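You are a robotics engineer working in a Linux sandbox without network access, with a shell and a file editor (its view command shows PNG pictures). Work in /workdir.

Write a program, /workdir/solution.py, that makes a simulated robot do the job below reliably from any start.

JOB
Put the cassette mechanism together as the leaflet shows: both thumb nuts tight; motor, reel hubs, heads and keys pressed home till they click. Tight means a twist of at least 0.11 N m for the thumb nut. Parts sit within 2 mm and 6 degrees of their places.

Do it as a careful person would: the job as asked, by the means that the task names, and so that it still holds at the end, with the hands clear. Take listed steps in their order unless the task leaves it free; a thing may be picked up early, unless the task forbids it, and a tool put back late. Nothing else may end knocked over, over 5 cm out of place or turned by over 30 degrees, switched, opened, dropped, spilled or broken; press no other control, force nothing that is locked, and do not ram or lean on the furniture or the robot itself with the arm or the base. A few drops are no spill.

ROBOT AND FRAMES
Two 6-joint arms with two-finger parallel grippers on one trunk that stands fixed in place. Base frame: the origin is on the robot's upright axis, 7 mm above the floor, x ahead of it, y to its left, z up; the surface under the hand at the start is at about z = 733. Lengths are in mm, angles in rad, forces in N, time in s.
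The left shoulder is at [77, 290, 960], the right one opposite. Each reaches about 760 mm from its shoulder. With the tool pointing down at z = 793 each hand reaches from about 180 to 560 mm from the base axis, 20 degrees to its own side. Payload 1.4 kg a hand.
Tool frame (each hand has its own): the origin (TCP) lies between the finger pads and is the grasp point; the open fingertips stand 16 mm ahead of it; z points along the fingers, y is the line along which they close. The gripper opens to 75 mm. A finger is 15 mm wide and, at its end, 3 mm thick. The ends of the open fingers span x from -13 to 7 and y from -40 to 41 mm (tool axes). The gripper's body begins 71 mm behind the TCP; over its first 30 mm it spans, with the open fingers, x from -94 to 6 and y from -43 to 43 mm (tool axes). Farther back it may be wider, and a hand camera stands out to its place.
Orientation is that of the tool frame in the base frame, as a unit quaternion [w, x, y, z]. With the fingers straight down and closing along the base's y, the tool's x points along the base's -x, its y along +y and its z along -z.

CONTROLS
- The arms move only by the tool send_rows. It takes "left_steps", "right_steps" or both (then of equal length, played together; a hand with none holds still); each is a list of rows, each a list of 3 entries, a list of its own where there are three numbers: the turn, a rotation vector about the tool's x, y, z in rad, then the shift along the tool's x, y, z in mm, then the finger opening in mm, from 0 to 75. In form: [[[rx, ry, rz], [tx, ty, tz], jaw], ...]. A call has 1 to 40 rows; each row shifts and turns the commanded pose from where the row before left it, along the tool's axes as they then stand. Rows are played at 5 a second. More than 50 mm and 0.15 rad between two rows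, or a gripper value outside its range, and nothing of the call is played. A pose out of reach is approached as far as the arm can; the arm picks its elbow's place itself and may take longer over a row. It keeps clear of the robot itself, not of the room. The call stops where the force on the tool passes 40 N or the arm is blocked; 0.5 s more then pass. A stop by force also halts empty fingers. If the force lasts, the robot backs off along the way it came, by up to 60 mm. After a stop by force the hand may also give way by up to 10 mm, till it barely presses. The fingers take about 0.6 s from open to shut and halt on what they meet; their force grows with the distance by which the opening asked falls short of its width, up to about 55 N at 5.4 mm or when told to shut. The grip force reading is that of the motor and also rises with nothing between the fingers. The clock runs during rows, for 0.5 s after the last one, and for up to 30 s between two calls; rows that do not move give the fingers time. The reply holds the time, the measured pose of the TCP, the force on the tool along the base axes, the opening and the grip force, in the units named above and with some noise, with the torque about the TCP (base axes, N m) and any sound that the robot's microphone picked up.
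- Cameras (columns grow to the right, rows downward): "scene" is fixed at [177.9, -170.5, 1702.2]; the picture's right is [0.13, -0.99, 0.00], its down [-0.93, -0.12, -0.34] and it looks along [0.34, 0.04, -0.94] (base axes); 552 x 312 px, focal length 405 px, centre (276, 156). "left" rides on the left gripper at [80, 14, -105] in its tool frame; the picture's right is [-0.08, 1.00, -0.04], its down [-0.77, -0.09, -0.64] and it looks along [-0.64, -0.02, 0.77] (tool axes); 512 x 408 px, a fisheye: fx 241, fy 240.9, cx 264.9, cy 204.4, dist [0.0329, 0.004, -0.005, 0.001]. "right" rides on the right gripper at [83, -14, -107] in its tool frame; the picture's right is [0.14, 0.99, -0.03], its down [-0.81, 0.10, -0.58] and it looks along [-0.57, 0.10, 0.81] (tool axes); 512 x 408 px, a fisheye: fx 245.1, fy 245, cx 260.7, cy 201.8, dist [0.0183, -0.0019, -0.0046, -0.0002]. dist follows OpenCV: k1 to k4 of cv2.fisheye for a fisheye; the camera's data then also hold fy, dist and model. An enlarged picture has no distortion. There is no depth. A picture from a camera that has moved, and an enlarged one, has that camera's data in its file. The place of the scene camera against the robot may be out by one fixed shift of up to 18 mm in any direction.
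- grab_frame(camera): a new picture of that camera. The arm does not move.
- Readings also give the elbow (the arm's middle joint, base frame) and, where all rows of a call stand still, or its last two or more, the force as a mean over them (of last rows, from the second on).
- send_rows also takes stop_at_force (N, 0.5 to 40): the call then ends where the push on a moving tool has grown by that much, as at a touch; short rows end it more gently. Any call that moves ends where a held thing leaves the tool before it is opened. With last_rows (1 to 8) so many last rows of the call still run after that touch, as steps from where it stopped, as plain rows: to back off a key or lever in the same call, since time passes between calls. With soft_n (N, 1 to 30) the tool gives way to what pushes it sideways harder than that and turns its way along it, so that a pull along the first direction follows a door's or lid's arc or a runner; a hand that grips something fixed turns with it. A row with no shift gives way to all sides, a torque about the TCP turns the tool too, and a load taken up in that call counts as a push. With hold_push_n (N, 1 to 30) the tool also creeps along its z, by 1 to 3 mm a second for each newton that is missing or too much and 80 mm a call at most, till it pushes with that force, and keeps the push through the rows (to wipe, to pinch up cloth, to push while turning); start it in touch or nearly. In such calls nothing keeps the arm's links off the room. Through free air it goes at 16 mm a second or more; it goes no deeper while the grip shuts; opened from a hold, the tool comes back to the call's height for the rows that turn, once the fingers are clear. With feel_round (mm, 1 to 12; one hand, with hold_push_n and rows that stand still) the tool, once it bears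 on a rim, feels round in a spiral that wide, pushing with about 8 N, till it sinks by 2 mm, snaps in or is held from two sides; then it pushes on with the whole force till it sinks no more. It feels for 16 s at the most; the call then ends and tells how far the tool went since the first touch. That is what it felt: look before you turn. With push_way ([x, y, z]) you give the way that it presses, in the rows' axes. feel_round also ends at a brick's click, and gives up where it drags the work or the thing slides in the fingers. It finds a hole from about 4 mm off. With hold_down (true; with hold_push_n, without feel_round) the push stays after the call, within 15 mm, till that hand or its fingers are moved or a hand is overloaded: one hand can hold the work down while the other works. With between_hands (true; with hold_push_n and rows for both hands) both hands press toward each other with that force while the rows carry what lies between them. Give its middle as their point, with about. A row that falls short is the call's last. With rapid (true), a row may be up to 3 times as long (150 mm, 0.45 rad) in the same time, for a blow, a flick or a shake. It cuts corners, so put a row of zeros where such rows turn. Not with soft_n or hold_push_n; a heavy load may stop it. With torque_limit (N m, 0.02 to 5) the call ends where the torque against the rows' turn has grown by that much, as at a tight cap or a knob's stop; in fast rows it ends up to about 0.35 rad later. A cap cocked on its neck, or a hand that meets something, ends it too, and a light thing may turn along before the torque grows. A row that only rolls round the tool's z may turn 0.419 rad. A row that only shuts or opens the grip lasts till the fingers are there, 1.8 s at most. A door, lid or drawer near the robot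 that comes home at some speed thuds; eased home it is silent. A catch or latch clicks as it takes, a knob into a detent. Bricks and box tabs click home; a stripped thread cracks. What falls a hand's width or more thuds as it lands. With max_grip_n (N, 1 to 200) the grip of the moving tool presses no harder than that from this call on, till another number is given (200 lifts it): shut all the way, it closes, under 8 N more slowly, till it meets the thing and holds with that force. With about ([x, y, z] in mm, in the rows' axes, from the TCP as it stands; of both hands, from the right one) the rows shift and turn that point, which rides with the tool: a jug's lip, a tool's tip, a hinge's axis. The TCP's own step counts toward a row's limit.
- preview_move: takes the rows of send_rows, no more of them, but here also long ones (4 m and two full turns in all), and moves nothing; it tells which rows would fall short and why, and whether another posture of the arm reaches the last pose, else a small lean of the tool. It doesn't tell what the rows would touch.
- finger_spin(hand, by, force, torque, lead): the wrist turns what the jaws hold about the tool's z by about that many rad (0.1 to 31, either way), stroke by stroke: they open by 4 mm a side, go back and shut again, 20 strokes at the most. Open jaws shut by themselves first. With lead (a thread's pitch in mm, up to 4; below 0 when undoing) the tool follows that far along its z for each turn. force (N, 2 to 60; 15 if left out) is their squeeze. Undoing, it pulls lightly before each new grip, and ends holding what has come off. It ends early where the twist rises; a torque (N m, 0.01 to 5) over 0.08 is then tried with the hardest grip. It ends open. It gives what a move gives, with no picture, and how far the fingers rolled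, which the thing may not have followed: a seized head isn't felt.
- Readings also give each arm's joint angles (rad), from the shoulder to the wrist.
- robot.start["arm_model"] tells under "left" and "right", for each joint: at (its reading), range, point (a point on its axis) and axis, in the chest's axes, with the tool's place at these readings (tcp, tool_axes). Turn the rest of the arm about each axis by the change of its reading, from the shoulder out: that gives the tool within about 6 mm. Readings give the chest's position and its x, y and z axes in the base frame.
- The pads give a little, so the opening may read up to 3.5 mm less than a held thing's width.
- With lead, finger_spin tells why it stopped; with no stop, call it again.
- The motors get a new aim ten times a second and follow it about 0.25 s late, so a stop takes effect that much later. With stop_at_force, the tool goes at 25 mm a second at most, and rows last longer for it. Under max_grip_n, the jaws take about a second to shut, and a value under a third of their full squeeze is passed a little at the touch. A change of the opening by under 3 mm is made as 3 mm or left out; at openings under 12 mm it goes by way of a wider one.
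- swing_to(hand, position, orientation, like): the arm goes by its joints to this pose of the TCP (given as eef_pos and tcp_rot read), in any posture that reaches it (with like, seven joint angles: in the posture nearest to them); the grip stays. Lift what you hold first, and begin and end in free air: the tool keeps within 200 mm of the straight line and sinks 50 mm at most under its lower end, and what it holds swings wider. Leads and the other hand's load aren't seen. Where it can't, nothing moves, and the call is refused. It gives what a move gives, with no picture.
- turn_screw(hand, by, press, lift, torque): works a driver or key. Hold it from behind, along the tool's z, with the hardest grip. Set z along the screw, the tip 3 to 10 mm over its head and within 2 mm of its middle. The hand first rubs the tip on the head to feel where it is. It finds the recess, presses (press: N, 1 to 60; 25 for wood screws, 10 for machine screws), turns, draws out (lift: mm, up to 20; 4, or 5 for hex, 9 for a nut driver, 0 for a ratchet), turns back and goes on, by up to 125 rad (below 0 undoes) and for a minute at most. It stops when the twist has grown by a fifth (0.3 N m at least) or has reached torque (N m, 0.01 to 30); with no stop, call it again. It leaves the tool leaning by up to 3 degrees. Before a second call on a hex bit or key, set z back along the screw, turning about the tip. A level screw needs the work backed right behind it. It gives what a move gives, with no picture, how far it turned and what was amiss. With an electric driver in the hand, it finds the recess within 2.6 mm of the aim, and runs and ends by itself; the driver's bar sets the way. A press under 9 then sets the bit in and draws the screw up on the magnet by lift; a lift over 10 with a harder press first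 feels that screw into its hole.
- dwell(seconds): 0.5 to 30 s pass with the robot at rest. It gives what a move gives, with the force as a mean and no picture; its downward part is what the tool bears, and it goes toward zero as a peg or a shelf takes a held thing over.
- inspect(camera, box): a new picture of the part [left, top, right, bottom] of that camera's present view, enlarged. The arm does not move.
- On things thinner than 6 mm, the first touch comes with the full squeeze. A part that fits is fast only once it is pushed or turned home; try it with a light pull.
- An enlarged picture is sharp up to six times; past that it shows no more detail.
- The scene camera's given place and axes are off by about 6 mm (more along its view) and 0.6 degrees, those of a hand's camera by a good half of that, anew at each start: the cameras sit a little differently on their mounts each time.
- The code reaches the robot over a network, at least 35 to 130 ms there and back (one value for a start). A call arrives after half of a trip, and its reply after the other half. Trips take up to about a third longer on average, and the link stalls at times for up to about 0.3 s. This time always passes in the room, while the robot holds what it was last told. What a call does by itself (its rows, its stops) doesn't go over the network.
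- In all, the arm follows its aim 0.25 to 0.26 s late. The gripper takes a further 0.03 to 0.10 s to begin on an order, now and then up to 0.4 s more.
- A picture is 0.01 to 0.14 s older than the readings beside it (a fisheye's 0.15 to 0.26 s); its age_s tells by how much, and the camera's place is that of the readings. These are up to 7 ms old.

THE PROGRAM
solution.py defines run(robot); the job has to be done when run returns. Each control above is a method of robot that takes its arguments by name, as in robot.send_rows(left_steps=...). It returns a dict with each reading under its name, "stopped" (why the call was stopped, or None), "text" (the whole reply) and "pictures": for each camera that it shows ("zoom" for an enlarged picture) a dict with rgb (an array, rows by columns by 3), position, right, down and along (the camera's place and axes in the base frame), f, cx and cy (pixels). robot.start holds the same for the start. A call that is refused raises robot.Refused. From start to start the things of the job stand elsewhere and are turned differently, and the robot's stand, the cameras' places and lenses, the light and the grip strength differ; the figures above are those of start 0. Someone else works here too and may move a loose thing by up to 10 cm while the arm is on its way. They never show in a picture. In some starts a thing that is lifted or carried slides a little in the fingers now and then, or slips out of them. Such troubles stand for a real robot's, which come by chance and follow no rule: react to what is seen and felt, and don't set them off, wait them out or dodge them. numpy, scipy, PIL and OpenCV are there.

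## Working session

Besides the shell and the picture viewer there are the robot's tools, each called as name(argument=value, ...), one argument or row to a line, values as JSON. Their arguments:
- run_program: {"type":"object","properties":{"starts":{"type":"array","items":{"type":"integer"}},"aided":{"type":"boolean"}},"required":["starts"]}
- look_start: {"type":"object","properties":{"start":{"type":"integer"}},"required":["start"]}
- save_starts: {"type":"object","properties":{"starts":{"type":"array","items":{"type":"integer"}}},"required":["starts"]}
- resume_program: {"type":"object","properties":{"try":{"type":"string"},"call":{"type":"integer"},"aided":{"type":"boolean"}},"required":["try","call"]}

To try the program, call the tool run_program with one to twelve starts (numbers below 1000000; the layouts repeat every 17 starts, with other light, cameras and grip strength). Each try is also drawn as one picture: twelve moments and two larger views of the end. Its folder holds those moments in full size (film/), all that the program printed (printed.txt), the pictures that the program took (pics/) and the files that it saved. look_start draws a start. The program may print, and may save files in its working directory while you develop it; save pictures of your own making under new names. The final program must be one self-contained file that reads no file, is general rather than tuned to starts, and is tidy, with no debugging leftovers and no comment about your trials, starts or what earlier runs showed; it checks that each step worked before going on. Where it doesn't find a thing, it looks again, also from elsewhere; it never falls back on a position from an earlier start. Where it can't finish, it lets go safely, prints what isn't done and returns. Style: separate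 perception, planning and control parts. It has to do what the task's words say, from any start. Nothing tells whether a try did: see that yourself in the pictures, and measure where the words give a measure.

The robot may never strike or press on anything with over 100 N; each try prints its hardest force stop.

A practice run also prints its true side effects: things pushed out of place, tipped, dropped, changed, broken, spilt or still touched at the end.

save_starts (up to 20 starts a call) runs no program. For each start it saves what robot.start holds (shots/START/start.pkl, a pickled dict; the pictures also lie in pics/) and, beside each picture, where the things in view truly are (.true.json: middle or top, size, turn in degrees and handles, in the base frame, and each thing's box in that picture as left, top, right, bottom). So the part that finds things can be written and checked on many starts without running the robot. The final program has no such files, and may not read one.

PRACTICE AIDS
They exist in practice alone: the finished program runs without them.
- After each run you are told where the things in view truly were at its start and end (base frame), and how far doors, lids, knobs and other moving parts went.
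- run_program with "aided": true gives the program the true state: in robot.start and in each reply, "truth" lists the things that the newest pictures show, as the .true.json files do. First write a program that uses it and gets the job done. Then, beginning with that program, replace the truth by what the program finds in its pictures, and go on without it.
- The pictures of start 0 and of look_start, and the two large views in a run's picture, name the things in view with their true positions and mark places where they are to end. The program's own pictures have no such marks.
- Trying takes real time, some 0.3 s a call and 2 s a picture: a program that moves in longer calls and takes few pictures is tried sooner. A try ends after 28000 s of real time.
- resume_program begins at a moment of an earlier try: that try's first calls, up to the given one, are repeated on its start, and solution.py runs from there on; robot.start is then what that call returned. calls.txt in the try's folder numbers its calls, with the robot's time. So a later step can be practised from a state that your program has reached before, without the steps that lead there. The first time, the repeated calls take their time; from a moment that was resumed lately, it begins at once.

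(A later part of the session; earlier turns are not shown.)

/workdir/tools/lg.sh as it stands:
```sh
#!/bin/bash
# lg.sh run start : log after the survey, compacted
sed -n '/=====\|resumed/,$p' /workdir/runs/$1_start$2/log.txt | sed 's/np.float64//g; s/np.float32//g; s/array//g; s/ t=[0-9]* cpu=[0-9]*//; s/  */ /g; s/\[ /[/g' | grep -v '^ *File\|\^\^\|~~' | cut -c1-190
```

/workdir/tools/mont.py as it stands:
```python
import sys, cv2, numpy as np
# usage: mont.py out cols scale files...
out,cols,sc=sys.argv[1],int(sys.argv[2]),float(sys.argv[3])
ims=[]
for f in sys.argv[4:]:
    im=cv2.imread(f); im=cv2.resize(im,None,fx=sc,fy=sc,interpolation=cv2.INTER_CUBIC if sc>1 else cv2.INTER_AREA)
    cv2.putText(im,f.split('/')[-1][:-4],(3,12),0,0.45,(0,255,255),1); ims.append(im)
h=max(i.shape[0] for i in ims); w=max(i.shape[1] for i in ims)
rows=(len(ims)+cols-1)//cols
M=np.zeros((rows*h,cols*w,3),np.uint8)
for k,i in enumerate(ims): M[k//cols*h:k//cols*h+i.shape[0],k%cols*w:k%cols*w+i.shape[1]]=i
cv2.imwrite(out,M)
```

View /tmp/m.png

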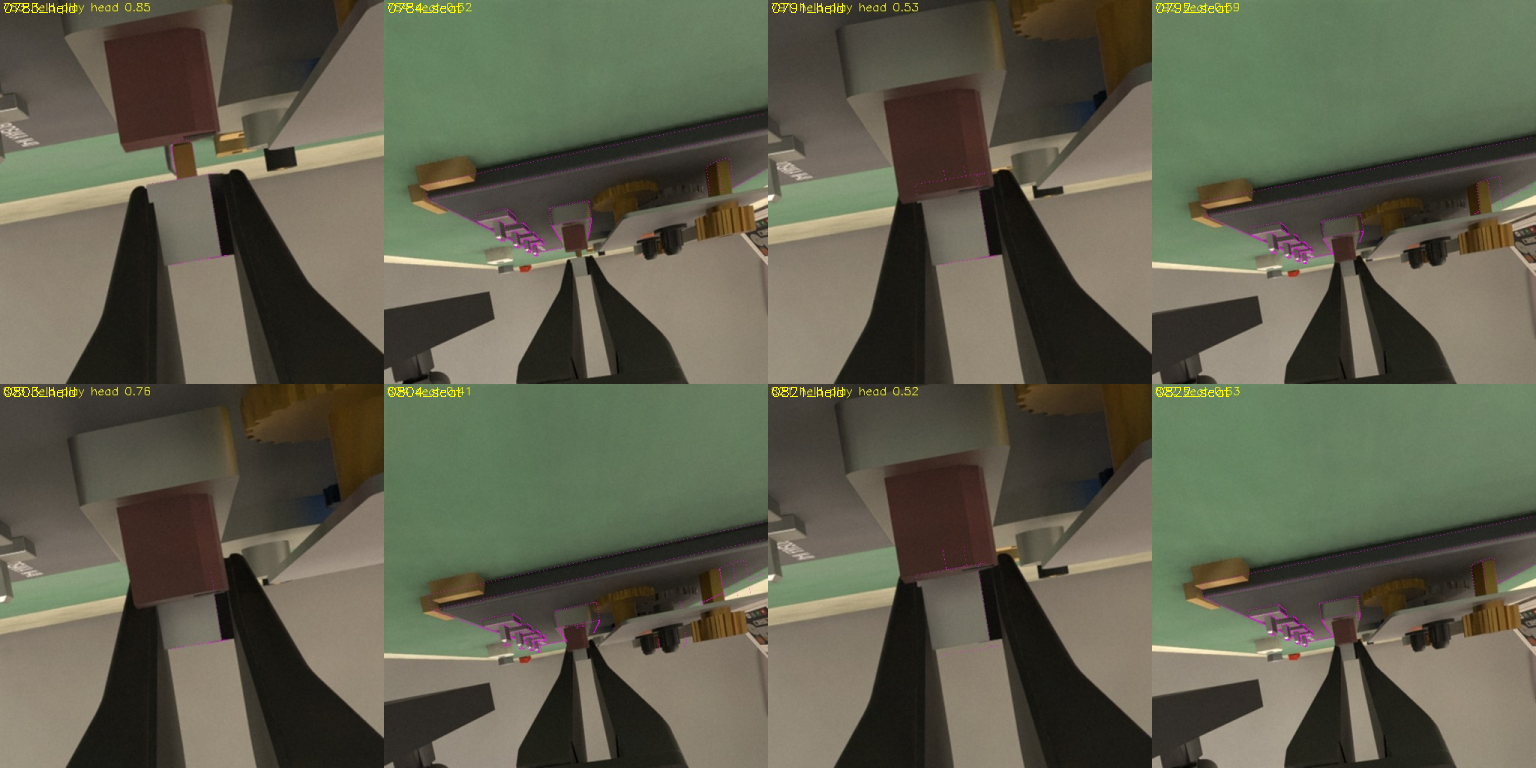

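```bash
cd /workdir && cat src/s40*.py
```

```text
# =====================================================================================
# PERCEPTION: fitting models to pictures
# =====================================================================================

Fit = namedtuple("Fit", "frame support count error information scale")


class View:
    """An undistorted picture, with the camera's frame (x right, y down, z along)."""

    def __init__(self, picture, frame):
        self.rgb = picture["rgb"]
        self.focal = picture["f"]
        self.centre = np.array([picture["cx"], picture["cy"]]) - 0.5
        self.size = np.array(self.rgb.shape[1::-1])
        self.frame = frame
        self.screens = []  # (model, frame, margin) of what may stand before the thing looked at
        self._slopes = {}

    @property
    def eye(self):
        return self.frame[:3, 3]

    def project(self, points):
        local = (np.asarray(points, float) - self.eye) @ self.frame[:3, :3]
        return local[..., :2] / np.maximum(local[..., 2:], 1e-3) * self.focal + self.centre

    def rays(self, pixels):
        flat = (np.asarray(pixels, float) - self.centre) / self.focal
        return np.concatenate([flat, np.ones_like(flat[..., :1])], -1) @ self.frame[:3, :3].T

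    def on_level(self, pixels, height):
        rays = self.rays(pixels)
        return self.eye + rays * (height - self.eye[2]) / np.minimum(rays[..., 2:], -1e-3)

    def farther(self, frame, distance):
        return shift(distance * unit(frame[:3, 3] - self.eye)) @ frame

    def shows(self, pixels, border=3):
        return ((pixels > border) & (pixels < self.size - 1 - border)).all(-1)

    def shows_well(self, points):
        """Which points are seen from near and from above, well inside the picture and clear of the fingers."""
        rays, pixels = points - self.eye, self.project(points)
        column, row = np.clip(pixels, 0, self.size - 1).astype(int).T
        return ((np.linalg.norm(rays, axis=1) < 400) & (unit(rays)[:, 2] < -0.5) & self.shows(pixels, 28)
                & (grown(self.covered(self.screens), 14)[row, column] == 0))

    def pixels_per_mm(self, point):
        return self.focal / max((point - self.eye) @ self.frame[:3, 2], 1.0)

    def among(self, things, point, radius):
        """The same view, screened by those solids of the things that may hide something near a point."""
        twin = copy.copy(self)
        twin.screens = list(self.screens)
        spot, reach = self.project(point), radius * self.pixels_per_mm(point)
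        for model, frame in things:
            near = [solid._replace(style="hidden") for solid, hull in zip(model.solids, self.hulls(model, frame))
                    if solid.style != "print" and cv2.pointPolygonTest(hull, tuple(spot), True) > -1.3 * reach]
            if near:
                twin.screens.append((Model(near).scaled(model.scale), frame, 0.0))
        return twin

    def hulls(self, model, frame):
        """The outlines of a model's solids in the picture."""
        pixels = np.clip(self.project(apply(frame, model.corners)), -1e5, 1e5).round().astype(np.int32)
        return [cv2.convexHull(own) for own in np.split(pixels, np.cumsum([2 * len(s.low) for s in model.solids])[:-1])]

    def covered(self, things):
        """A mask of the pixels that the things cover."""
        mask = np.zeros(self.rgb.shape[:2], np.uint8)
        for model, frame, *_ in things:
            for hull in self.hulls(model, frame):
                cv2.fillConvexPoly(mask, hull, 1)
        return mask

    def dotted(self, pixels):
        """A mask with a dot at each of these pixels."""
        mask = np.zeros(self.rgb.shape[:2], np.uint8)
        mask[tuple(pixels.round().astype(int).T[::-1])] = 1
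        return mask

    def screened(self, points):
        hidden = np.zeros(len(points), bool)
        sight = unit(points - self.eye)
        for model, frame, margin in self.screens:
            middle = apply(frame, model.middle) - self.eye
            near = ~hidden & (middle @ middle - (sight @ middle) ** 2 < (model.radius + margin) ** 2)
            if near.any():
                back = inv(frame)
                hidden[near] = model.hides(apply(back, self.eye), apply(back, points[near]), margin)
        return hidden

    def slopes(self, blur):
        """Colour gradients along x and y, with dark tones stretched, and their noise level."""
        if blur not in self._slopes:
            tones = cv2.GaussianBlur(18 * np.sqrt(self.rgb.astype(np.float32) + 12), (0, 0), blur)
            across = cv2.Sobel(tones, cv2.CV_32F, 1, 0, scale=blur / 8)
            down = cv2.Sobel(tones, cv2.CV_32F, 0, 1, scale=blur / 8)
            noise = np.median(np.linalg.norm(across[::5, ::5], axis=2))
            self._slopes[blur] = across, down, max(noise, 0.25)
        return self._slopes[blur]

    def edge_profiles(self, pixels, normals, steps, blur):
        """Strength, in noise levels, of edges that run square to the normals, at steps along them."""
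        across, down, noise = self.slopes(blur)
        at = (pixels[:, None] + normals[:, None] * steps[:, None]).astype(np.float32)
        gx, gy = (cv2.remap(g, at[..., 0], at[..., 1], cv2.INTER_LINEAR) for g in (across, down))
        nx, ny = normals.astype(np.float32).T[:, :, None, None]
        square = ((gx * nx + gy * ny) ** 2).sum(2)
        askew = ((gy * nx - gx * ny) ** 2).sum(2)
        return np.sqrt(square) * (square / (square + askew + 1e-9)) ** 2 / noise


def grown(mask, radius):
    return cv2.dilate(mask, cv2.getStructuringElement(cv2.MORPH_ELLIPSE, (2 * round(radius) + 1,) * 2))


def outline(view, model, frame, most=None):
    """Visible edge points of a model: their numbers, pixels, picture normals and lengths (px)."""
    chosen = model.visible_edges(apply(inv(frame), view.eye), most)
    points = apply(frame, model.points[chosen])
    pixels = view.project(points)
    keep = view.shows(pixels)
    keep[keep] = ~view.screened(points[keep])
    chosen, points, pixels = chosen[keep], points[keep], pixels[keep]
    run = (view.project(points + 0.01 * model.tangents[chosen] @ frame[:3, :3].T) - pixels) * 100
    return chosen, pixels, unit(run)[:, ::-1] * (1, -1), np.linalg.norm(run, axis=1) * model.lengths[chosen]


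def nearest_edges(view, pixels, normals, reach):
    """Offset along each normal to the likeliest edge within reach, and the belief in it (0..1)."""
    blur = 0.9 if reach < 7 else 1.6
    steps = np.linspace(-reach - 1, reach + 1, 2 * int(min(reach + 4, 30)) + 1)
    profile = view.edge_profiles(pixels, normals, steps, blur)
    before, here, after = profile[:, :-2], profile[:, 1:-1], profile[:, 2:]
    belief = here ** 2 / (here ** 2 + 16) * ((here >= before) & (here > after) & (here > 2))
    best = (belief * here ** 0.15 * np.exp(-1.5 * (steps[1:-1] / reach) ** 2)).argmax(1)
    pick = np.arange(len(pixels)), best
    bend = np.minimum(before[pick] - 2 * here[pick] + after[pick], -1e-6)
    return steps[best + 1] + 0.5 * (before[pick] - after[pick]) / bend * (steps[1] - steps[0]), belief[pick]


def stiffness(turns, shifts, frame=np.eye(4)):
    """Information matrix of a guessed frame that is good to so many rad and mm along the axes it is given in."""
    change = np.kron(np.eye(2), frame[:3, :3])
    return change.T / np.r_[np.broadcast_to(turns, 3), np.broadcast_to(shifts, 3)] ** 2 @ change


def edge_equations(view, model, frame, reach, most):
    """For each edge point: how a step [turn, shift, growth] moves it, its offset, belief and weight."""
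    chosen, pixels, normals, lengths = outline(view, model, frame, most)
    if len(chosen) < 3:
        return np.zeros((0, 7)), np.zeros(0), np.zeros(0), np.zeros(0)
    offsets, belief = nearest_edges(view, pixels, normals, reach)
    relative = inv(view.frame) @ frame
    own = model.points[chosen]
    local = apply(relative, own)
    pull = np.c_[normals, -(normals * local[:, :2]).sum(1) / local[:, 2]] * (view.focal / local[:, 2:])
    pull = pull @ relative[:3, :3]
    rows = np.c_[np.cross(own, pull), pull, (own * pull).sum(1)]
    return rows, np.where(belief > 0, offsets, 0), belief, np.minimum(lengths / 4, 1)


def fit(views, model, frame, prior, reaches=(8, 5, 3, 2, 2), anchor=None, most=700, resize=False):
    """Pull a model's edges onto those of the views; prior ties the pose to the anchor."""
    anchor = frame if anchor is None else anchor
    tie = np.zeros((7, 7))
    tie[:6, :6], tie[6, 6] = prior, 1e2 if resize else 1e14
    scale, result = 1.0, Fit(frame, 0.0, 0, 9.0, prior, 1.0)
    for reach in reaches:
        sized = model.scaled(scale) if resize else model
        rows, offsets, belief, size = (np.concatenate(column) for column in zip(
            *[edge_equations(view, sized, frame, reach, most) for view in views]))
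        if len(rows) < 12:
            return result._replace(support=0.0)
        back = np.r_[step_between(frame, anchor), 0]
        step = np.zeros(7)
        for width in np.array([0.8, 0.5, 0.3, 0.25]) * reach:
            weight = belief * size / (1 + ((offsets - rows @ step) / width) ** 2) ** 2 / (0.4 * reach) ** 2
            information = (rows.T * weight) @ rows + tie
            step = np.linalg.solve(information, (rows.T * weight) @ offsets + tie @ back)
        frame, scale = nudge(frame, step), scale * (1 + step[6])
        left = offsets - rows @ step
        agree = belief * size * np.exp(-0.5 * (left / 1.2) ** 2)
        result = Fit(frame, agree.sum() / size.sum(), agree.sum(),
                     np.sqrt((agree * left ** 2).sum() / (agree.sum() + 1e-9)), information[:6, :6], scale)
    return result


class EdgeMap:
    """Coarse maps of edges by direction around a point, for trying many poses quickly.
    Poses are shifted on their level, or else across the view."""

    DIRECTIONS, SIZE = 12, 192

    def __init__(self, view, point, cell, level=True):
        self.view, self.level = view, level
        self.pitch = max(1.0, cell * view.pixels_per_mm(point))
        self.corner = view.project(point) - self.pitch * self.SIZE / 2
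        across, down, noise = view.slopes(0.9 if self.pitch < 2.5 else 1.6)
        xx, xy, yy = (across * across).sum(2), (across * down).sum(2), (down * down).sum(2)
        strength = (xx + yy) / (xx + yy + 30 * noise ** 2)
        grow = np.ones((int(self.pitch * 1.5) | 1,) * 2, np.uint8)
        grid = np.c_[np.eye(2) * self.pitch, self.corner]
        maps = []
        for angle in np.arange(self.DIRECTIONS) * np.pi / self.DIRECTIONS:
            c, s = float(np.cos(angle)), float(np.sin(angle))
            share = (c * c * xx + 2 * c * s * xy + s * s * yy) / (xx + yy + 1e-6)
            coarse = cv2.warpAffine(cv2.dilate(strength * cv2.pow(share, 6), grow), grid, (self.SIZE,) * 2,
                                    flags=cv2.WARP_INVERSE_MAP | cv2.INTER_LINEAR)
            maps.append(cv2.GaussianBlur(coarse, (0, 0), 0.8))
        self.maps = np.array(maps)
        self.maps -= 0.5 * self.maps.mean(0)

    def place(self, model, frame, span):
        """The best shift of a model by up to span cells: (score, shifted frame)."""
        _, pixels, normals, lengths = outline(self.view, model, frame, 260)
        cells = np.round((pixels - self.corner) / self.pitch).astype(int) - span
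        usable = ((cells >= 0) & (cells < self.SIZE - 2 * span)).all(1)
        if usable.sum() < 15:
            return -1.0, frame
        direction = np.round(heading(normals.T) / np.pi * self.DIRECTIONS).astype(int) % self.DIRECTIONS
        windows = np.lib.stride_tricks.sliding_window_view(self.maps, (2 * span + 1,) * 2, (1, 2))
        in_sight = len(pixels) / len(model.visible_edges(apply(inv(frame), self.view.eye), 260))
        weights = (min(1, 2 * in_sight) * lengths[usable] / lengths.sum()).astype(np.float32)
        scores = np.tensordot(weights, windows[direction[usable], cells[usable, 1], cells[usable, 0]], 1)
        row, column = np.unravel_index(scores.argmax(), scores.shape)
        middle = apply(frame, model.middle)
        aim = self.view.project(middle) + self.pitch * np.array([column - span, row - span])
        ray, normal = self.view.rays(aim), EZ if self.level else middle - self.view.eye
        target = self.view.eye + ray * ((middle - self.view.eye) @ normal) / (ray @ normal)
        return scores.max(), shift(target - middle) @ frame

    def best(self, model, frames, span, count):
        placed = sorted((self.place(model, frame, span) for frame in frames), key=lambda p: -p[0])
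        return placed[:count]
```

```bash
cd /workdir && sed -n 1,100p src/s50*.py; cat src/s55*.py
```

```text
# =====================================================================================
# PERCEPTION: taking pictures; finding the fingers, the board and the chassis
# =====================================================================================


def camera_frame(picture):
    left, _, right = np.linalg.svd(np.c_[picture["right"], picture["down"], picture["along"]])
    return pose(left @ right, picture["position"])


def fisheye_pixels(lens, points):
    """Where points in the camera's frame lie in its plain picture."""
    x, y, z = np.moveaxis(points, -1, 0)
    aside = np.hypot(x, y) + 1e-9
    angle = np.arctan2(aside, z)
    spread = angle * np.polyval(np.r_[lens["dist"][::-1], 1], np.minimum(angle, 1.5) ** 2) / aside
    return np.stack([lens["cx"] + lens["f"] * spread * x, lens["cy"] + lens["fy"] * spread * y], -1)


class Camera:
    """A hand's camera."""

    def __init__(self, robot, arm):
        self.robot, self.arm = robot, arm
        self.lens = robot.start["pictures"][arm.hand]

    @property
    def frame(self):
        return self.arm.tool @ self.arm.calibration.mount(self.arm.hand)

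    def whole(self):
        return self.robot.grab_frame(camera=self.arm.hand)["pictures"][self.arm.hand]

    def view(self, point, radius):
        """An enlarged view of what lies within radius of a point."""
        frame = self.frame
        local = apply(inv(frame), point)
        size = np.array(self.lens["rgb"].shape[1::-1])
        half = np.clip(self.lens["f"] * np.arctan(radius / np.linalg.norm(local)), size[0] / 12, 150)
        middle = np.clip(fisheye_pixels(self.lens, local), half + (40, 0), size - half - (40, 0))
        box = [int(edge) for edge in np.r_[middle - half, middle + half]]
        view = View(self.robot.inspect(camera=self.arm.hand, box=box)["pictures"]["zoom"], frame)
        view.screens = [(finger_model(self.arm.width), self.arm.tool, 0.8), (palm_model(self.arm.width), self.arm.tool, 0)]
        return view


def find_fingers(view, tool, opening):
    """Fit the fingers as their own camera sees them."""
    view.screens = []
    model = finger_model(opening)
    edges = EdgeMap(view, apply(tool, model.middle), 0.9, level=False)
    guesses = edges.best(model, [shift(view.frame[:3, 2] * depth) @ tool for depth in np.arange(-12, 13, 3)], 16, 3)
    return max((fit([view], model, guess, stiffness(0.006, 6), anchor=tool) for _, guess in guesses),
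               key=lambda result: result.support)


def find_board(pictures):
    """The chassis' frame, roughly, from where the green board lies in fisheye pictures."""
    cell, level = 5.0, 745.0
    steps = np.arange(-750, 750, cell)
    points = np.stack(np.broadcast_arrays(450 + steps, steps[:, None], level), -1)
    total, count = np.zeros((2,) + points.shape[:2], np.float32)
    for picture in pictures:
        local = apply(inv(camera_frame(picture)), points)
        colours = cv2.remap(picture["rgb"].astype(np.float32), fisheye_pixels(picture, local).astype(np.float32), None,
                            cv2.INTER_LINEAR)
        seen = (colours.sum(2) > 90) & (local[..., 2] > 50)
        green = np.log((colours[..., 1] + 10) / (colours[..., 0] + 10))
        total += np.clip(green - np.median(green[seen]), 0, 0.25) * seen
        count += seen
    green, found = total / np.maximum(count, 1), []
    for degrees in range(-75, 76, 2):
        warp = cv2.getRotationMatrix2D((len(steps) / 2,) * 2, degrees, 1)
        turned = cv2.warpAffine(green, warp, green.shape)
        board, around, chassis = (cv2.boxFilter(turned, -1, (int(a / cell) | 1, int(b / cell) | 1), normalize=False)
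                                  for a, b in ((290, 695), (370, 775), (135, 185)))
        _, score, _, where = cv2.minMaxLoc(2 * board - around - 2 * chassis)
        middle = points[0, 0] + np.r_[cv2.invertAffineTransform(warp) @ (*where, 1) * cell, -BOARD_TOP]
        found.append((score, pose(rot((degrees - 90) * DEG * EZ), middle) @ shift(-CHASSIS_MIDDLE)))
    return max(found, key=lambda pair: pair[0])[1]


def find_chassis(view, model, guess):
    """Fit the chassis near a guess; failing that, search widely around it."""
    reaches = (15, 10, 7, 5, 3, 2, 2)
    result = fit([view], model, guess, stiffness(0.03, 10), reaches)
    if result.support > 0.6:
        return result
    edges = EdgeMap(view, apply(guess, model.middle), 3)
    guesses = [guess @ turn(degrees * DEG * EZ, model.middle) @ shift(0, 0, rise)
               for degrees in range(-15, 16, 3) for rise in range(-30, 31, 15)]
    return max([result] + [fit([view], model, frame, stiffness(0.06, 15), reaches)
                           for _, frame in edges.best(model, guesses, 30, 4)], key=lambda result: result.support)


def refind_chassis(close, wide, model, guess):
    """Fit the chassis, a few mm from a guess, in a close and a wide view from one place.
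    Edges right before the lens are left out, as they are too round there."""
    model = model.keeping(np.linalg.norm(apply(guess, model.points) - wide.eye, axis=1) > 65)
    prior, results = stiffness(0.01, 3), []
# =====================================================================================
# PERCEPTION: finding the parts
# =====================================================================================


def fit_part(views, kind, frame, prior, anchor=None, off=1.2):
    """Fit a part from a frame that is about off mm wrong: first its plain shape, then its teeth."""
    anchor = frame if anchor is None else anchor
    reach = max(4, off * max(view.pixels_per_mm(frame[:3, 3]) for view in views))
    frame = fit(views, kind.plain, frame, prior, np.geomspace(reach, 3.5, 4), anchor, 350).frame
    if kind.plain is not kind.model:
        phases = [turn(2 * np.pi * k / 4 / kind.repeats * EZ) for k in range(4)]
        frame = max((fit(views, kind.model, frame @ phase, prior, (reach / 2 + 1, 3), anchor @ phase, 350)
                     for phase in phases), key=lambda result: result.support).frame
    if kind.large:  # the plate's upper and lower edges are easily mistaken for each other
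        frame = max((fit(views, kind.model, views[0].farther(frame, depth), prior, (4, 3, 2), anchor, 350)
                     for depth in (-3, -1.5, 0, 1.5, 3)), key=lambda result: result.support).frame
    if kind.round:
        anchor = anchor @ turn(step_between(anchor, frame)[2] * EZ)
    return fit(views, kind.model, frame, prior, (3, 2, 2), anchor)


def untwisted(kind, result, frame):
    """The fit of a round part, turned about its axis to head like an earlier frame."""
    if kind.round:
        result = result._replace(frame=pose(rot(swing(frame[:3, 2], result.frame[:3, 2])) @ frame[:3, :3], result.frame[:3, 3]))
    return result


def refind_lying(view, kind, frame):
    """Fit a part that should lie about as it was seen before."""
    edges = EdgeMap(view, apply(frame, kind.model.middle), max(0.6, kind.model.radius / 50))
    prior = stiffness((0.04, 0.04, 0.2), (6, 6, 3), frame)
    guesses = [shift(0, 0, rise) @ frame for rise in (-8, -4, 0, 4)]
    return untwisted(kind, max((fit_part([view], kind, guess, prior, frame) for _, guess in edges.best(kind.plain, guesses, 22, 2)),
                               key=lambda result: result.support), frame)


def refind_held(view, kind, frame, tool):
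    """Fit a part in the fingers, between whose pads it may have slid or turned."""
    prior = stiffness((0.05, 0.1, 0.05), (2, 0.7, 2), inv(tool) @ frame)
    results = [fit_part([view], kind, frame, prior)]
    if results[0].support < 0.7:
        edges = EdgeMap(view, apply(frame, kind.model.middle), max(0.6, kind.model.radius / 50), level=False)
        guesses = [view.farther(turn(degrees * DEG * tool[:3, 1], apply(tool, (0, 0, 12))) @ frame, depth)
                   for degrees in range(-24, 25, 6) for depth in (-5, 0, 5)]
        results += [fit_part([view], kind, guess, prior, frame) for _, guess in edges.best(kind.plain, guesses, 16, 3)]
    return untwisted(kind, max(results, key=lambda result: result.support), frame)


def aside(kind, off):
    """How far the holes or pegs of a part, whose frame is so far off its place, are beside what they go with."""
    span = 55 if kind.large else 0 if kind.round else 4
    ends = np.array([span * EX, -span * EX])
    return np.linalg.norm((apply(off, ends) - ends)[:, :2], axis=1).max()


def standing(view, kind, frame, place, leeway):
    """How far a part seen in a frame stands proud of its place; None if it is aside by over the leeway, or askew."""
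    off, sight = inv(place) @ frame, apply(inv(place), view.eye)
    if aside(kind, off) > leeway or angle_between(off[:3, 2], EZ) > 10 * DEG:
        return None
    return off[2, 3] - sight[2] * (off[:2, 3] @ sight[:2]) / (sight[:2] @ sight[:2] + 0.1 * sight[2] ** 2)


# What the parts' colours may look like: least and most of log(red / green), log(blue / green), log(brightness).
COLOURS = {"white": ((-0.2, -0.4, 4.5), (0.25, 0.2, 6)), "steel": ((-0.25, -0.5, 3.8), (0.25, 0.2, 6)),
           "black": ((-0.3, -0.6, 2), (0.3, 0.2, 4.6)), "yellow": ((-0.05, -4, 3.8), (0.5, -0.5, 6)),
           "brass": ((-0.1, -4, 3.3), (0.55, -0.3, 6)), "blue": ((-3, 0.1, 3), (0, 1.5, 6)),
           "red": ((0.45, -2, 3), (4, 0.4, 6)), "green": ((-3, -1.5, 3), (-0.25, 0, 6)),
           "maroon": ((0.22, -1.5, 3), (1.3, 0.1, 5.1)), "can": ((-0.2, -3, 3.8), (1.3, 0.1, 6)),
           "orange": ((0.25, -4, 3.8), (1.4, -0.3, 6))}
LEEWAY = {"motor": 0.15, "reel hub": 0.1}  # for what mirrors, or has faint edges


def hues(pixels):
    red, green, blue = np.log(pixels + 10.0).T
    return np.stack([red - green, blue - green, (red + green + blue) / 3], -1)


def colour_misfit(view, kind, frame):
    """How far the colour seen where the part would be lies outside what it may be."""
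    pixels = view.rgb[view.covered([(kind.plain, frame)]) > view.covered(view.screens[:1])][::3]
    if len(pixels) < 8:
        return 1.0
    if kind.colour == "steel":  # its darker faces mirror the board
        pixels = pixels[pixels[:, 0] >= np.median(pixels[:, 0])]
    seen = hues(np.median(pixels, 0))
    return np.linalg.norm(seen - np.clip(seen, *COLOURS[kind.colour]))


def colour_near(view, kind, spot):
    """Whether the kind's colour, or that of the large plate's label, shows at all around a spot."""
    around = np.stack(np.meshgrid(*[np.arange(-16, 17.0)] * 2), -1) * view.pixels_per_mm(spot) + view.project(spot)
    seen = hues(cv2.remap(view.rgb, around.astype(np.float32), None, cv2.INTER_LINEAR).reshape(-1, 3))
    return (np.abs(seen - np.clip(seen, *COLOURS["orange" if kind.large else kind.colour])).max(1) < 0.05).sum() > 15


def fixture_mask(view, bench, width):
    """The edges of the board and the chassis in a view."""
    return grown(view.dotted(np.vstack([outline(view, model, bench.frame)[1] for model in (bench.board, bench.chassis)])), width)


def unexplained_spots(view, bench):
    """Points where the picture shows something compact that isn't known for sure yet, the plainest first."""
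    across, down, noise = view.slopes(0.9)
    xx, xy, yy = (across * across).sum(2), (across * down).sum(2), (down * down).sum(2)
    known = view.screens + [(part.kind.plain, part.frame) for part in bench.parts if part.sure] + [
        (Model(leaflet_solids()[:1], 99).scaled(bench.leaflet.scale), bench.leaflet.frame),
        (Model(bench.board.solids[2:], 99).scaled(bench.scale), bench.frame)]
    ignored = view.covered(known) | fixture_mask(view, bench, 0) | (view.rgb.max(2) < 8)
    weight = (1 - grown(ignored, 4)) / (xx + yy + 60 * noise ** 2)
    xx, xy, yy = (cv2.GaussianBlur(term * weight, (0, 0), 8) for term in (xx, xy, yy))
    roundness = (xx + yy) / 2 - np.hypot((xx - yy) / 2, xy)
    peaks = np.argwhere((roundness > 0.05) & (roundness == cv2.dilate(roundness, np.ones((21, 21), np.uint8))))
    peaks = peaks[np.argsort(-roundness[tuple(peaks.T)])]
    return view.on_level(peaks[:, ::-1], bench.board_top + 3)


def guesses_at(bench, kind, eye, spot, unusual):
    """Frames in which a part may lie on the line of sight to a spot: the usual ways, or all others."""
    usual = len(kind.stands) if "head" in kind.name else 1
    floors = bench.floors(spot, kind.model.radius + 8)
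    slope = unit([bench.beyond_board(spot + axis) - bench.beyond_board(spot) for axis in np.eye(3)])
    lies = [(down, floor, 0) for down in (kind.rests[usual:] if unusual else kind.rests[:usual]) for floor in floors]
    if unusual and len(floors) > 1:
        lies += [(down, floors[0], degrees) for down in kind.rests[:usual]
                 for degrees in np.array([13, 26, 39]) * min(1, 22 / kind.model.radius)]
    frames = []
    for down, floor, degrees in lies:
        lean, rest = turn(degrees * DEG * np.cross(EZ, slope)), kind.resting(down, 0, np.zeros(3))
        for yaw in [0] if kind.round and abs(down[2]) > 0.99 else np.arange(0, 360, 5 if kind.large else 15):
            frame = lean @ turn(yaw * DEG * EZ) @ rest
            middle = apply(frame, kind.model.middle)
            height = floor + middle[2] - kind.foot(frame)
            frames.append(shift(eye + (spot - eye) * (height - eye[2]) / (spot[2] - eye[2]) - middle) @ frame)
    return frames


def likeness(view, fixtures, kind, frame):
    """How well a part there accounts for a view (0..1): it is in sight, it has the right colour, its
    edges are in the picture, and the picture has no others there. Edges on the fixtures' mask count less."""
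    chosen, pixels, normals, lengths = outline(view, kind.model, frame)
    grain = view.pixels_per_mm(frame[:3, 3])
    region = grown(view.covered([(kind.plain, frame)]), 2 + 3 * grain) > grown(view.covered(view.screens[:1]), 3)
    if len(chosen) < 20 or not region.any():
        return 0.0
    in_sight = len(chosen) / len(kind.model.visible_edges(apply(inv(frame), view.eye)))
    offsets, belief = nearest_edges(view, pixels, normals, 2)
    lengths *= 1 - 0.7 * fixtures[tuple(pixels.round().astype(int).T[::-1])]
    found = lengths * belief * np.exp(-0.5 * (offsets / 1.2) ** 2) / lengths.sum()
    support = min(found.sum(), 4 * np.linalg.eigvalsh((normals.T * found) @ normals)[0])

    across, down = (slope[region] for slope in view.slopes(0.9)[:2])
    power = (across ** 2 + down ** 2).sum(1)
    strong = power > 0.04 * np.percentile(power, 98)
    distance, nearest = cKDTree(pixels).query(np.argwhere(region)[strong, ::-1], 3)
    square = ((across[strong, None] * normals[nearest, :1] + down[strong, None] * normals[nearest, 1:]) ** 2).sum(2)
    matched = np.clip((3.2 + 0.15 * grain - distance) / 1.5, 0, 1) * np.clip((square / power[strong, None] - 0.5) / 0.3, 0, 1)
    accounted = np.average(matched.max(1), weights=(power * (1 - 0.85 * fixtures[region]))[strong])
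    return support * accounted * min(1, in_sight / 0.8) - colour_misfit(view, kind, frame) + LEEWAY.get(kind.name, 0)


def recognise(view, bench, spot, kinds):
    """The part of one of these kinds that the view most likely shows at a spot, or None."""
    view = view.among(bench.things(sure=True), spot, 45)
    fixtures = fixture_mask(view, bench, 2 + 2 * view.pixels_per_mm(spot))
    kinds = [kind for kind in kinds if colour_near(view, kind, spot)]
    maps, best = {}, Part(None, None, 0.42)
    for unusual in (False, True):
        guesses = []
        for kind in kinds:
            cell = 2.2 if kind.large else 1.0
            edges = maps[cell] = maps.get(cell) or EdgeMap(view, spot, cell)
            span = int((min(0.9 * kind.model.radius, 24) + 5) / cell)
            guesses += [(score - colour_misfit(view, kind, frame), kind, frame)
                        for score, frame in edges.best(kind.plain, guesses_at(bench, kind, view.eye, spot, unusual), span, 4)]
        for _, kind, frame in sorted(guesses, key=lambda guess: -guess[0])[:7]:
            tilt = 0.15 if unusual else 0.03
            frame = fit_part([view], kind, frame, stiffness((tilt, tilt, 0.2), (6, 6, 2), frame), off=2.5 * cell).frame
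            part = Part(kind, frame, likeness(view, fixtures, kind, frame) - 0.08 * (frame[2, 2] < -0.7))
            best = max(best, part, key=lambda part: part.likeness)
        if best.likeness > 0.7:
            break
    if best.kind:
        best.frame = view.farther(best.frame, bench.floating(best.kind, best.frame, view.eye))
    return best if best.kind else None
```

```bash
cd /workdir && tools/lg.sh 030 42 | sed -n '/===== 8/,$p' | grep -v 'spot.*\]$' | cut -c1-150 | head -60
```

```text
#534 ===== 8 thumb nut
#534 PLAN thumb nut [419.23 10.37 748.62] ('right', (19.2), (29.2), 'cost', (1.5), 'tilt', 7, None)
#537 lying 0.82 [-1.5 2.2 0.7] [0. -0. -0.]
#538 desc [0.2 -0. 0.6] Fz 1.1
#539 lying 0.77 [-0.4 0.7 0.3] [-0. -0. 0.]
#540 fingers 0 -> 17.0 [1. -0.3 -0.6]
#540 nearness 0 grip 57.3
#542 held 0.82 [0.3 -0. -1. ] [-0. 0. 0.]
#545 held 0.8 [0. -0. 1.5] [0. -2. -0.]
#546 seat 0.63 ch [-1.2 -0.3 4.1] OFF [-1.09 1.02 12.18] [1. -2.6 -0. ]
#547 desc [-0.9 0.4 -0.3] Fz 0.4
#548 sink [-0.7 -0.4 -4.8] F [1.4 0.4 1.9]
#549 wiggle 5 [-0. -0.5 -0.4] F [9.6 3.1 2.3]
#551 seat 0.88 ch [1.4 1.4 -5.3] OFF [3.12 -0.27 9.86] [-0.4 0.8 -0.2]
#552 desc [-0.5 -0.6 -2.5] Fz 0.9
#554 seat 0.67 ch [1. -0.9 0.7] OFF [1.1 -1.25 7. ] [0.6 0.6 -0. ]
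#555 desc [-1.5 -0.2 -4.4] Fz -1.0
#556 desc [-0.6 -0.8 -0.9] Fz 0.0
#558 seat 0.7 ch [-0.1 0. -0.1] OFF [0.89 0.39 9.43] [-0.1 0.1 -0.2]
#559 sink [0.4 1.1 -3.5] F [-0.7 -0.1 -0.1]
#560 wiggle 5 [0.2 -1.3 -2. ] F [2.6 1. 2. ]
#562 seat 0.68 ch [-0.2 -0.5 -0.8] OFF [-0.02 0.63 4.85] [0.1 -0.1 -0.2]
#565 fingers 23.7 -> 23.8 [0.2 -0. -0. ]
#567 lying 0.2 [9.2 -5. 6.4] [1. 0. -0.]
#567 CHECK proud None fast False truth [[541.0, -48.0, 778.0], [524.0, -161.0, 781.0]]
#571 lying 0.25 [5.4 -1.1 1.2] [2. -1. -0.]
#573 lying 0.24 [4.1 -0.3 0.3] [0. 1. 0.]
#575 lying 0.34 [-8.6 -3.9 -5.4] [0. 1. 1.]
#577 lying 0.27 [4.5 -5.5 5.3] [0. 0. -0.]
thumb nut: the thumb nut isn't in its seat; trying again
#585 tile 9
#587 spot [463. -141. 752.] flywheel 0.74 up [0. -0. 1.] (([-0.23, 0.34, -0.28]), 0)
#589 spot [514. -379. 752.] record key 0.81 up [-0. 0.01 1. ] (([-0.4 , -1.28, 0.64]), 0)
#590 spot [511. -317. 752.] wind key 0.8 up [0.01 0. 1. ] (([-0.49, -1.06, 0.67]), 0)
#593 spot [472. -327. 752.] wind key 0.43 up [-0.01 -0. 1. ] (([-0.56, -1.11, 0.68]), 0)
#595 tile 14
#597 spot [532. -163. 752.] motor 0.88 up [0.01 0. 1. ] (([1.13, 2.32, -0.68]), 0)
#607 tile 44
#615 spot [326. -77. 752.] stop key 0.87 up [-0. 0. 1.] None
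#616 spot [348. -148. 752.] pinch roller 0.72 up [-0. -0.01 1. ] (([-0.14, -0.23, 0.15]), 0)
#618 spot [402. -93. 752.] reel hub 0.84 up [-0. -0.01 1. ] (([-0.37, 0.63, 0.13]), 0)
#619 spot [320. -111. 752.] stop key 0.87 up [-0. 0. 1.] None
#621 tile 1
#623 tile 29
#633 spot [490. -490. 752.] reel hub 0.79 up [-0. -0. 1.] (([-0.93, -2.25, 0.29]), 0)
#635 spot [479. -501. 752.] reel hub 0.76 up [-0.01 -0. 1. ] (([-0.92, -2.3 , 0.2 ]), 0)
#636 spot [485. -383. 752.] record key 0.88 up [-0. 0.01 1. ] (([-1.01, -1.23, 0.7 ]), 0)
#638 tile 12
#639 spot [407. 99. 752.] motor 0.5 up [-1. 0.04 0.08] (([-100.46, 296.04, -6.51]), 0)
#641 spot [428. 94. 752.] motor 0.48 up [-1. -0.01 -0.06] (([-101.6 , 291.27, -7.13]), 0)
#650 tile 50
#651 spot [235. -240. 752.] motor 0.44 up [-1. 0.01 0.02] (([-302.6 , -57.14, -16.17]), 0)
#662 tile 16
#670 tile 5
#671 spot [522. -163. 752.] motor 0.82 up [0. -0. 1.] (([0.52, 0.99, -0.75]), 0)
#672 spot [570. -304. 752.] play head 0.8 up [-0. 1. -0.] (([0.61, -0.29, 0.76]), 90)
#673 spot [587. -231. 752.] play key 0.9 up [0. 0. 1.] None
#675 tile 109
#676 spot [407. 100. 752.] motor 0.75 up [-0.96 -0.25 -0.1 ] (([-107.32, 295.92, -7.04]), 0)
#677 spot [425. 182. 752.] motor 0.71 up [-1. 0.01 0.03] (([-95.27, 356.87, -7.05]), 0)
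```

```bash
cd /workdir && R=runs/030_start42/ov; python3 tools/mont.py /tmp/m.png 4 0.65 $R/0546* $R/0551* $R/0561* $R/0567* $R/0571* $R/0575* $R/0676* $R/0677*; sed -n 100,108p src/s50*.py
```

```text
    prior, results = stiffness(0.01, 3), []
    for way in (0 * EZ, EZ, -EZ, EY, -EY, EX, -EX):
        rough = fit([wide], model, guess @ shift(3 * way), prior, (14, 10, 7, 5, 3), guess)
        results.append(fit([close, wide], model, rough.frame, prior, (5, 3, 2, 2), guess))
        if results[-1].support > 0.62:
            break
    return max(results, key=lambda result: result.support)
```

View /tmp/m.png

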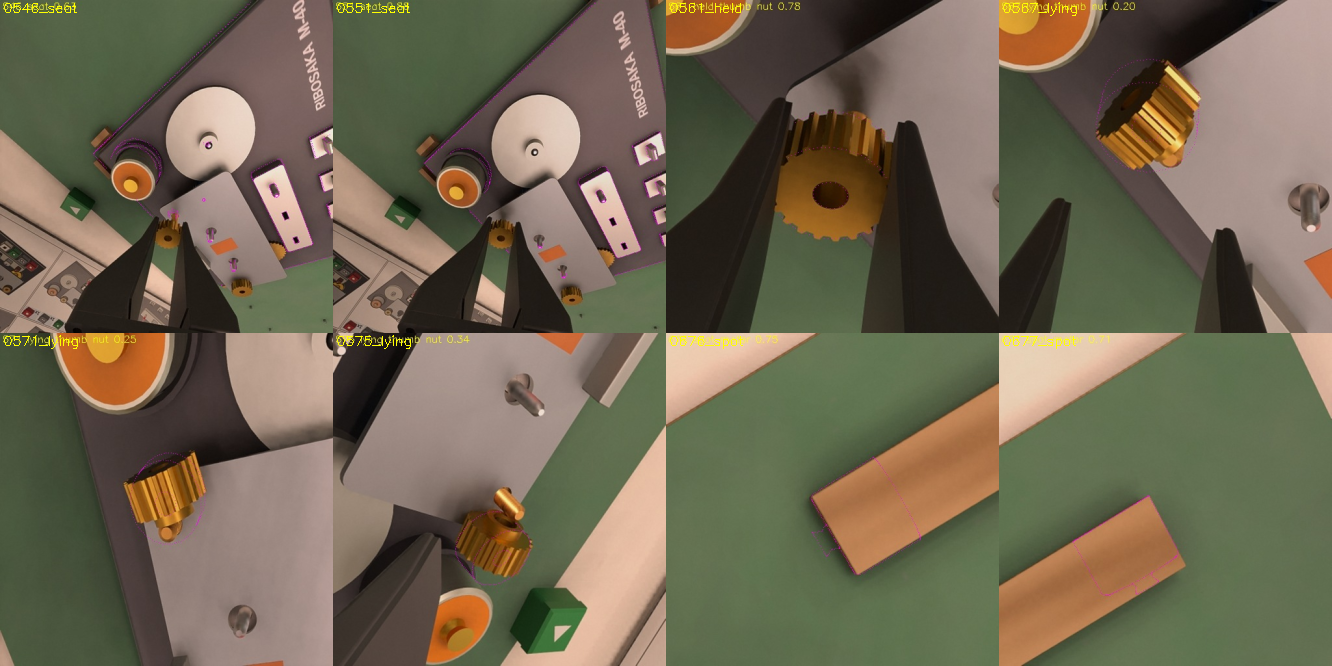

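```bash
cd /workdir && R=runs/030_start42/ov; python3 tools/mont.py /tmp/m.png 3 0.9 $R/0550* $R/0557* $R/0561* $R/0551* $R/0558* $R/0562*; sed -n '560,568p' runs/030_start42/calls.txt; tools/lg.sh 030 42 | sed -n '/===== 7/,/===== 8/p' | cut -c1-150 | head -32
```

```text
560 953.4 s send_rows
561 953.5 s inspect
562 953.6 s inspect
563 954.7 s send_rows
564 955.8 s send_rows
565 957.0 s send_rows
566 958.9 s send_rows
567 959.0 s inspect
568 961.7 s send_rows
#413 ===== 7 thumb nut
#413 PLAN thumb nut [524.59 55.89 748.62] ('right', (19.2), (29.2), 'cost', (1.9), 'tilt', 30, None)
#416 lying 0.81 [-0.4 2.7 0.5] [-0. 0. 0.]
#417 desc [0.2 -0.8 1. ] Fz 1.2
#418 lying 0.78 [-0.1 -0.3 0.6] [-0. 0. 0.]
#419 desc [1. 0.5 2.1] Fz 0.1
#420 desc [1.7 0.1 1.8] Fz 1.1
#421 desc [-0.3 -0.4 -0.4] Fz 1.3
#422 lying 0.78 [0.2 -0.2 -0.1] [0. 0. -0.]
#423 fingers 0 -> 16.8 [1.1 -0.3 -0.1]
#423 nearness 0 grip 58.1
#425 held 0.71 [0.1 -0.1 -1. ] [-0. 0. 0.]
#428 held 0.71 [0.7 -0.1 -0.9] [0. 0. -0.]
#429 seat 0.84 ch [-0.3 -0.2 -0.2] OFF [1.13 1.61 15.1 ] [0.1 0.6 0. ]
#430 desc [-0.3 1.8 -0.4] Fz 0.6
#431 desc [1.3 0.8 0.8] Fz 0.4
#432 desc [0.8 -1.1 1.1] Fz 0.6
#433 desc [0.6 -1. -0.9] Fz 0.9
#434 sink [0. 0.2 -0.4] F [-0.4 0.8 2.3]
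#435 wiggle 5 [-2. -0.6 -5.9] F [-3.7 -2.2 2.5]
#437 seat 0.85 ch [0.1 -1.2 -1.1] OFF [0.97 0.07 4.06] [0. 0.4 0. ]
#440 fingers 23.7 -> 23.8 [0. -0.1 0. ]
#442 lying 0.83 [-1. -1.3 0.3] [-0. 0. 0.]
#443 seat 0.87 ch [1.2 -1.1 0.3] OFF [-0.56 -0.19 3.55] [0.5 0.4 0.2]
#443 CHECK proud 3.97 fast False truth [[541.0, -48.0, 782.0], [418.0, 12.0, 754.0]]
#446 lying 0.8 [-3. 0.5 -2.2] [-0. 0. 0.]
#447 desc [-0.5 0.5 -0.7] Fz 0.0
#448 lying 0.78 [-1. 0.2 0.4] [0. -0. -0.]
#449 desc [0.4 0.3 0.6] Fz 0.7
#450 lying 0.78 [0.7 -0.1 -0.3] [0. 0. -0.]
#451 desc [-0.9 0.4 -3.1] Fz 0.4
#452 desc [0.6 0.8 2.9] Fz 0.6
```

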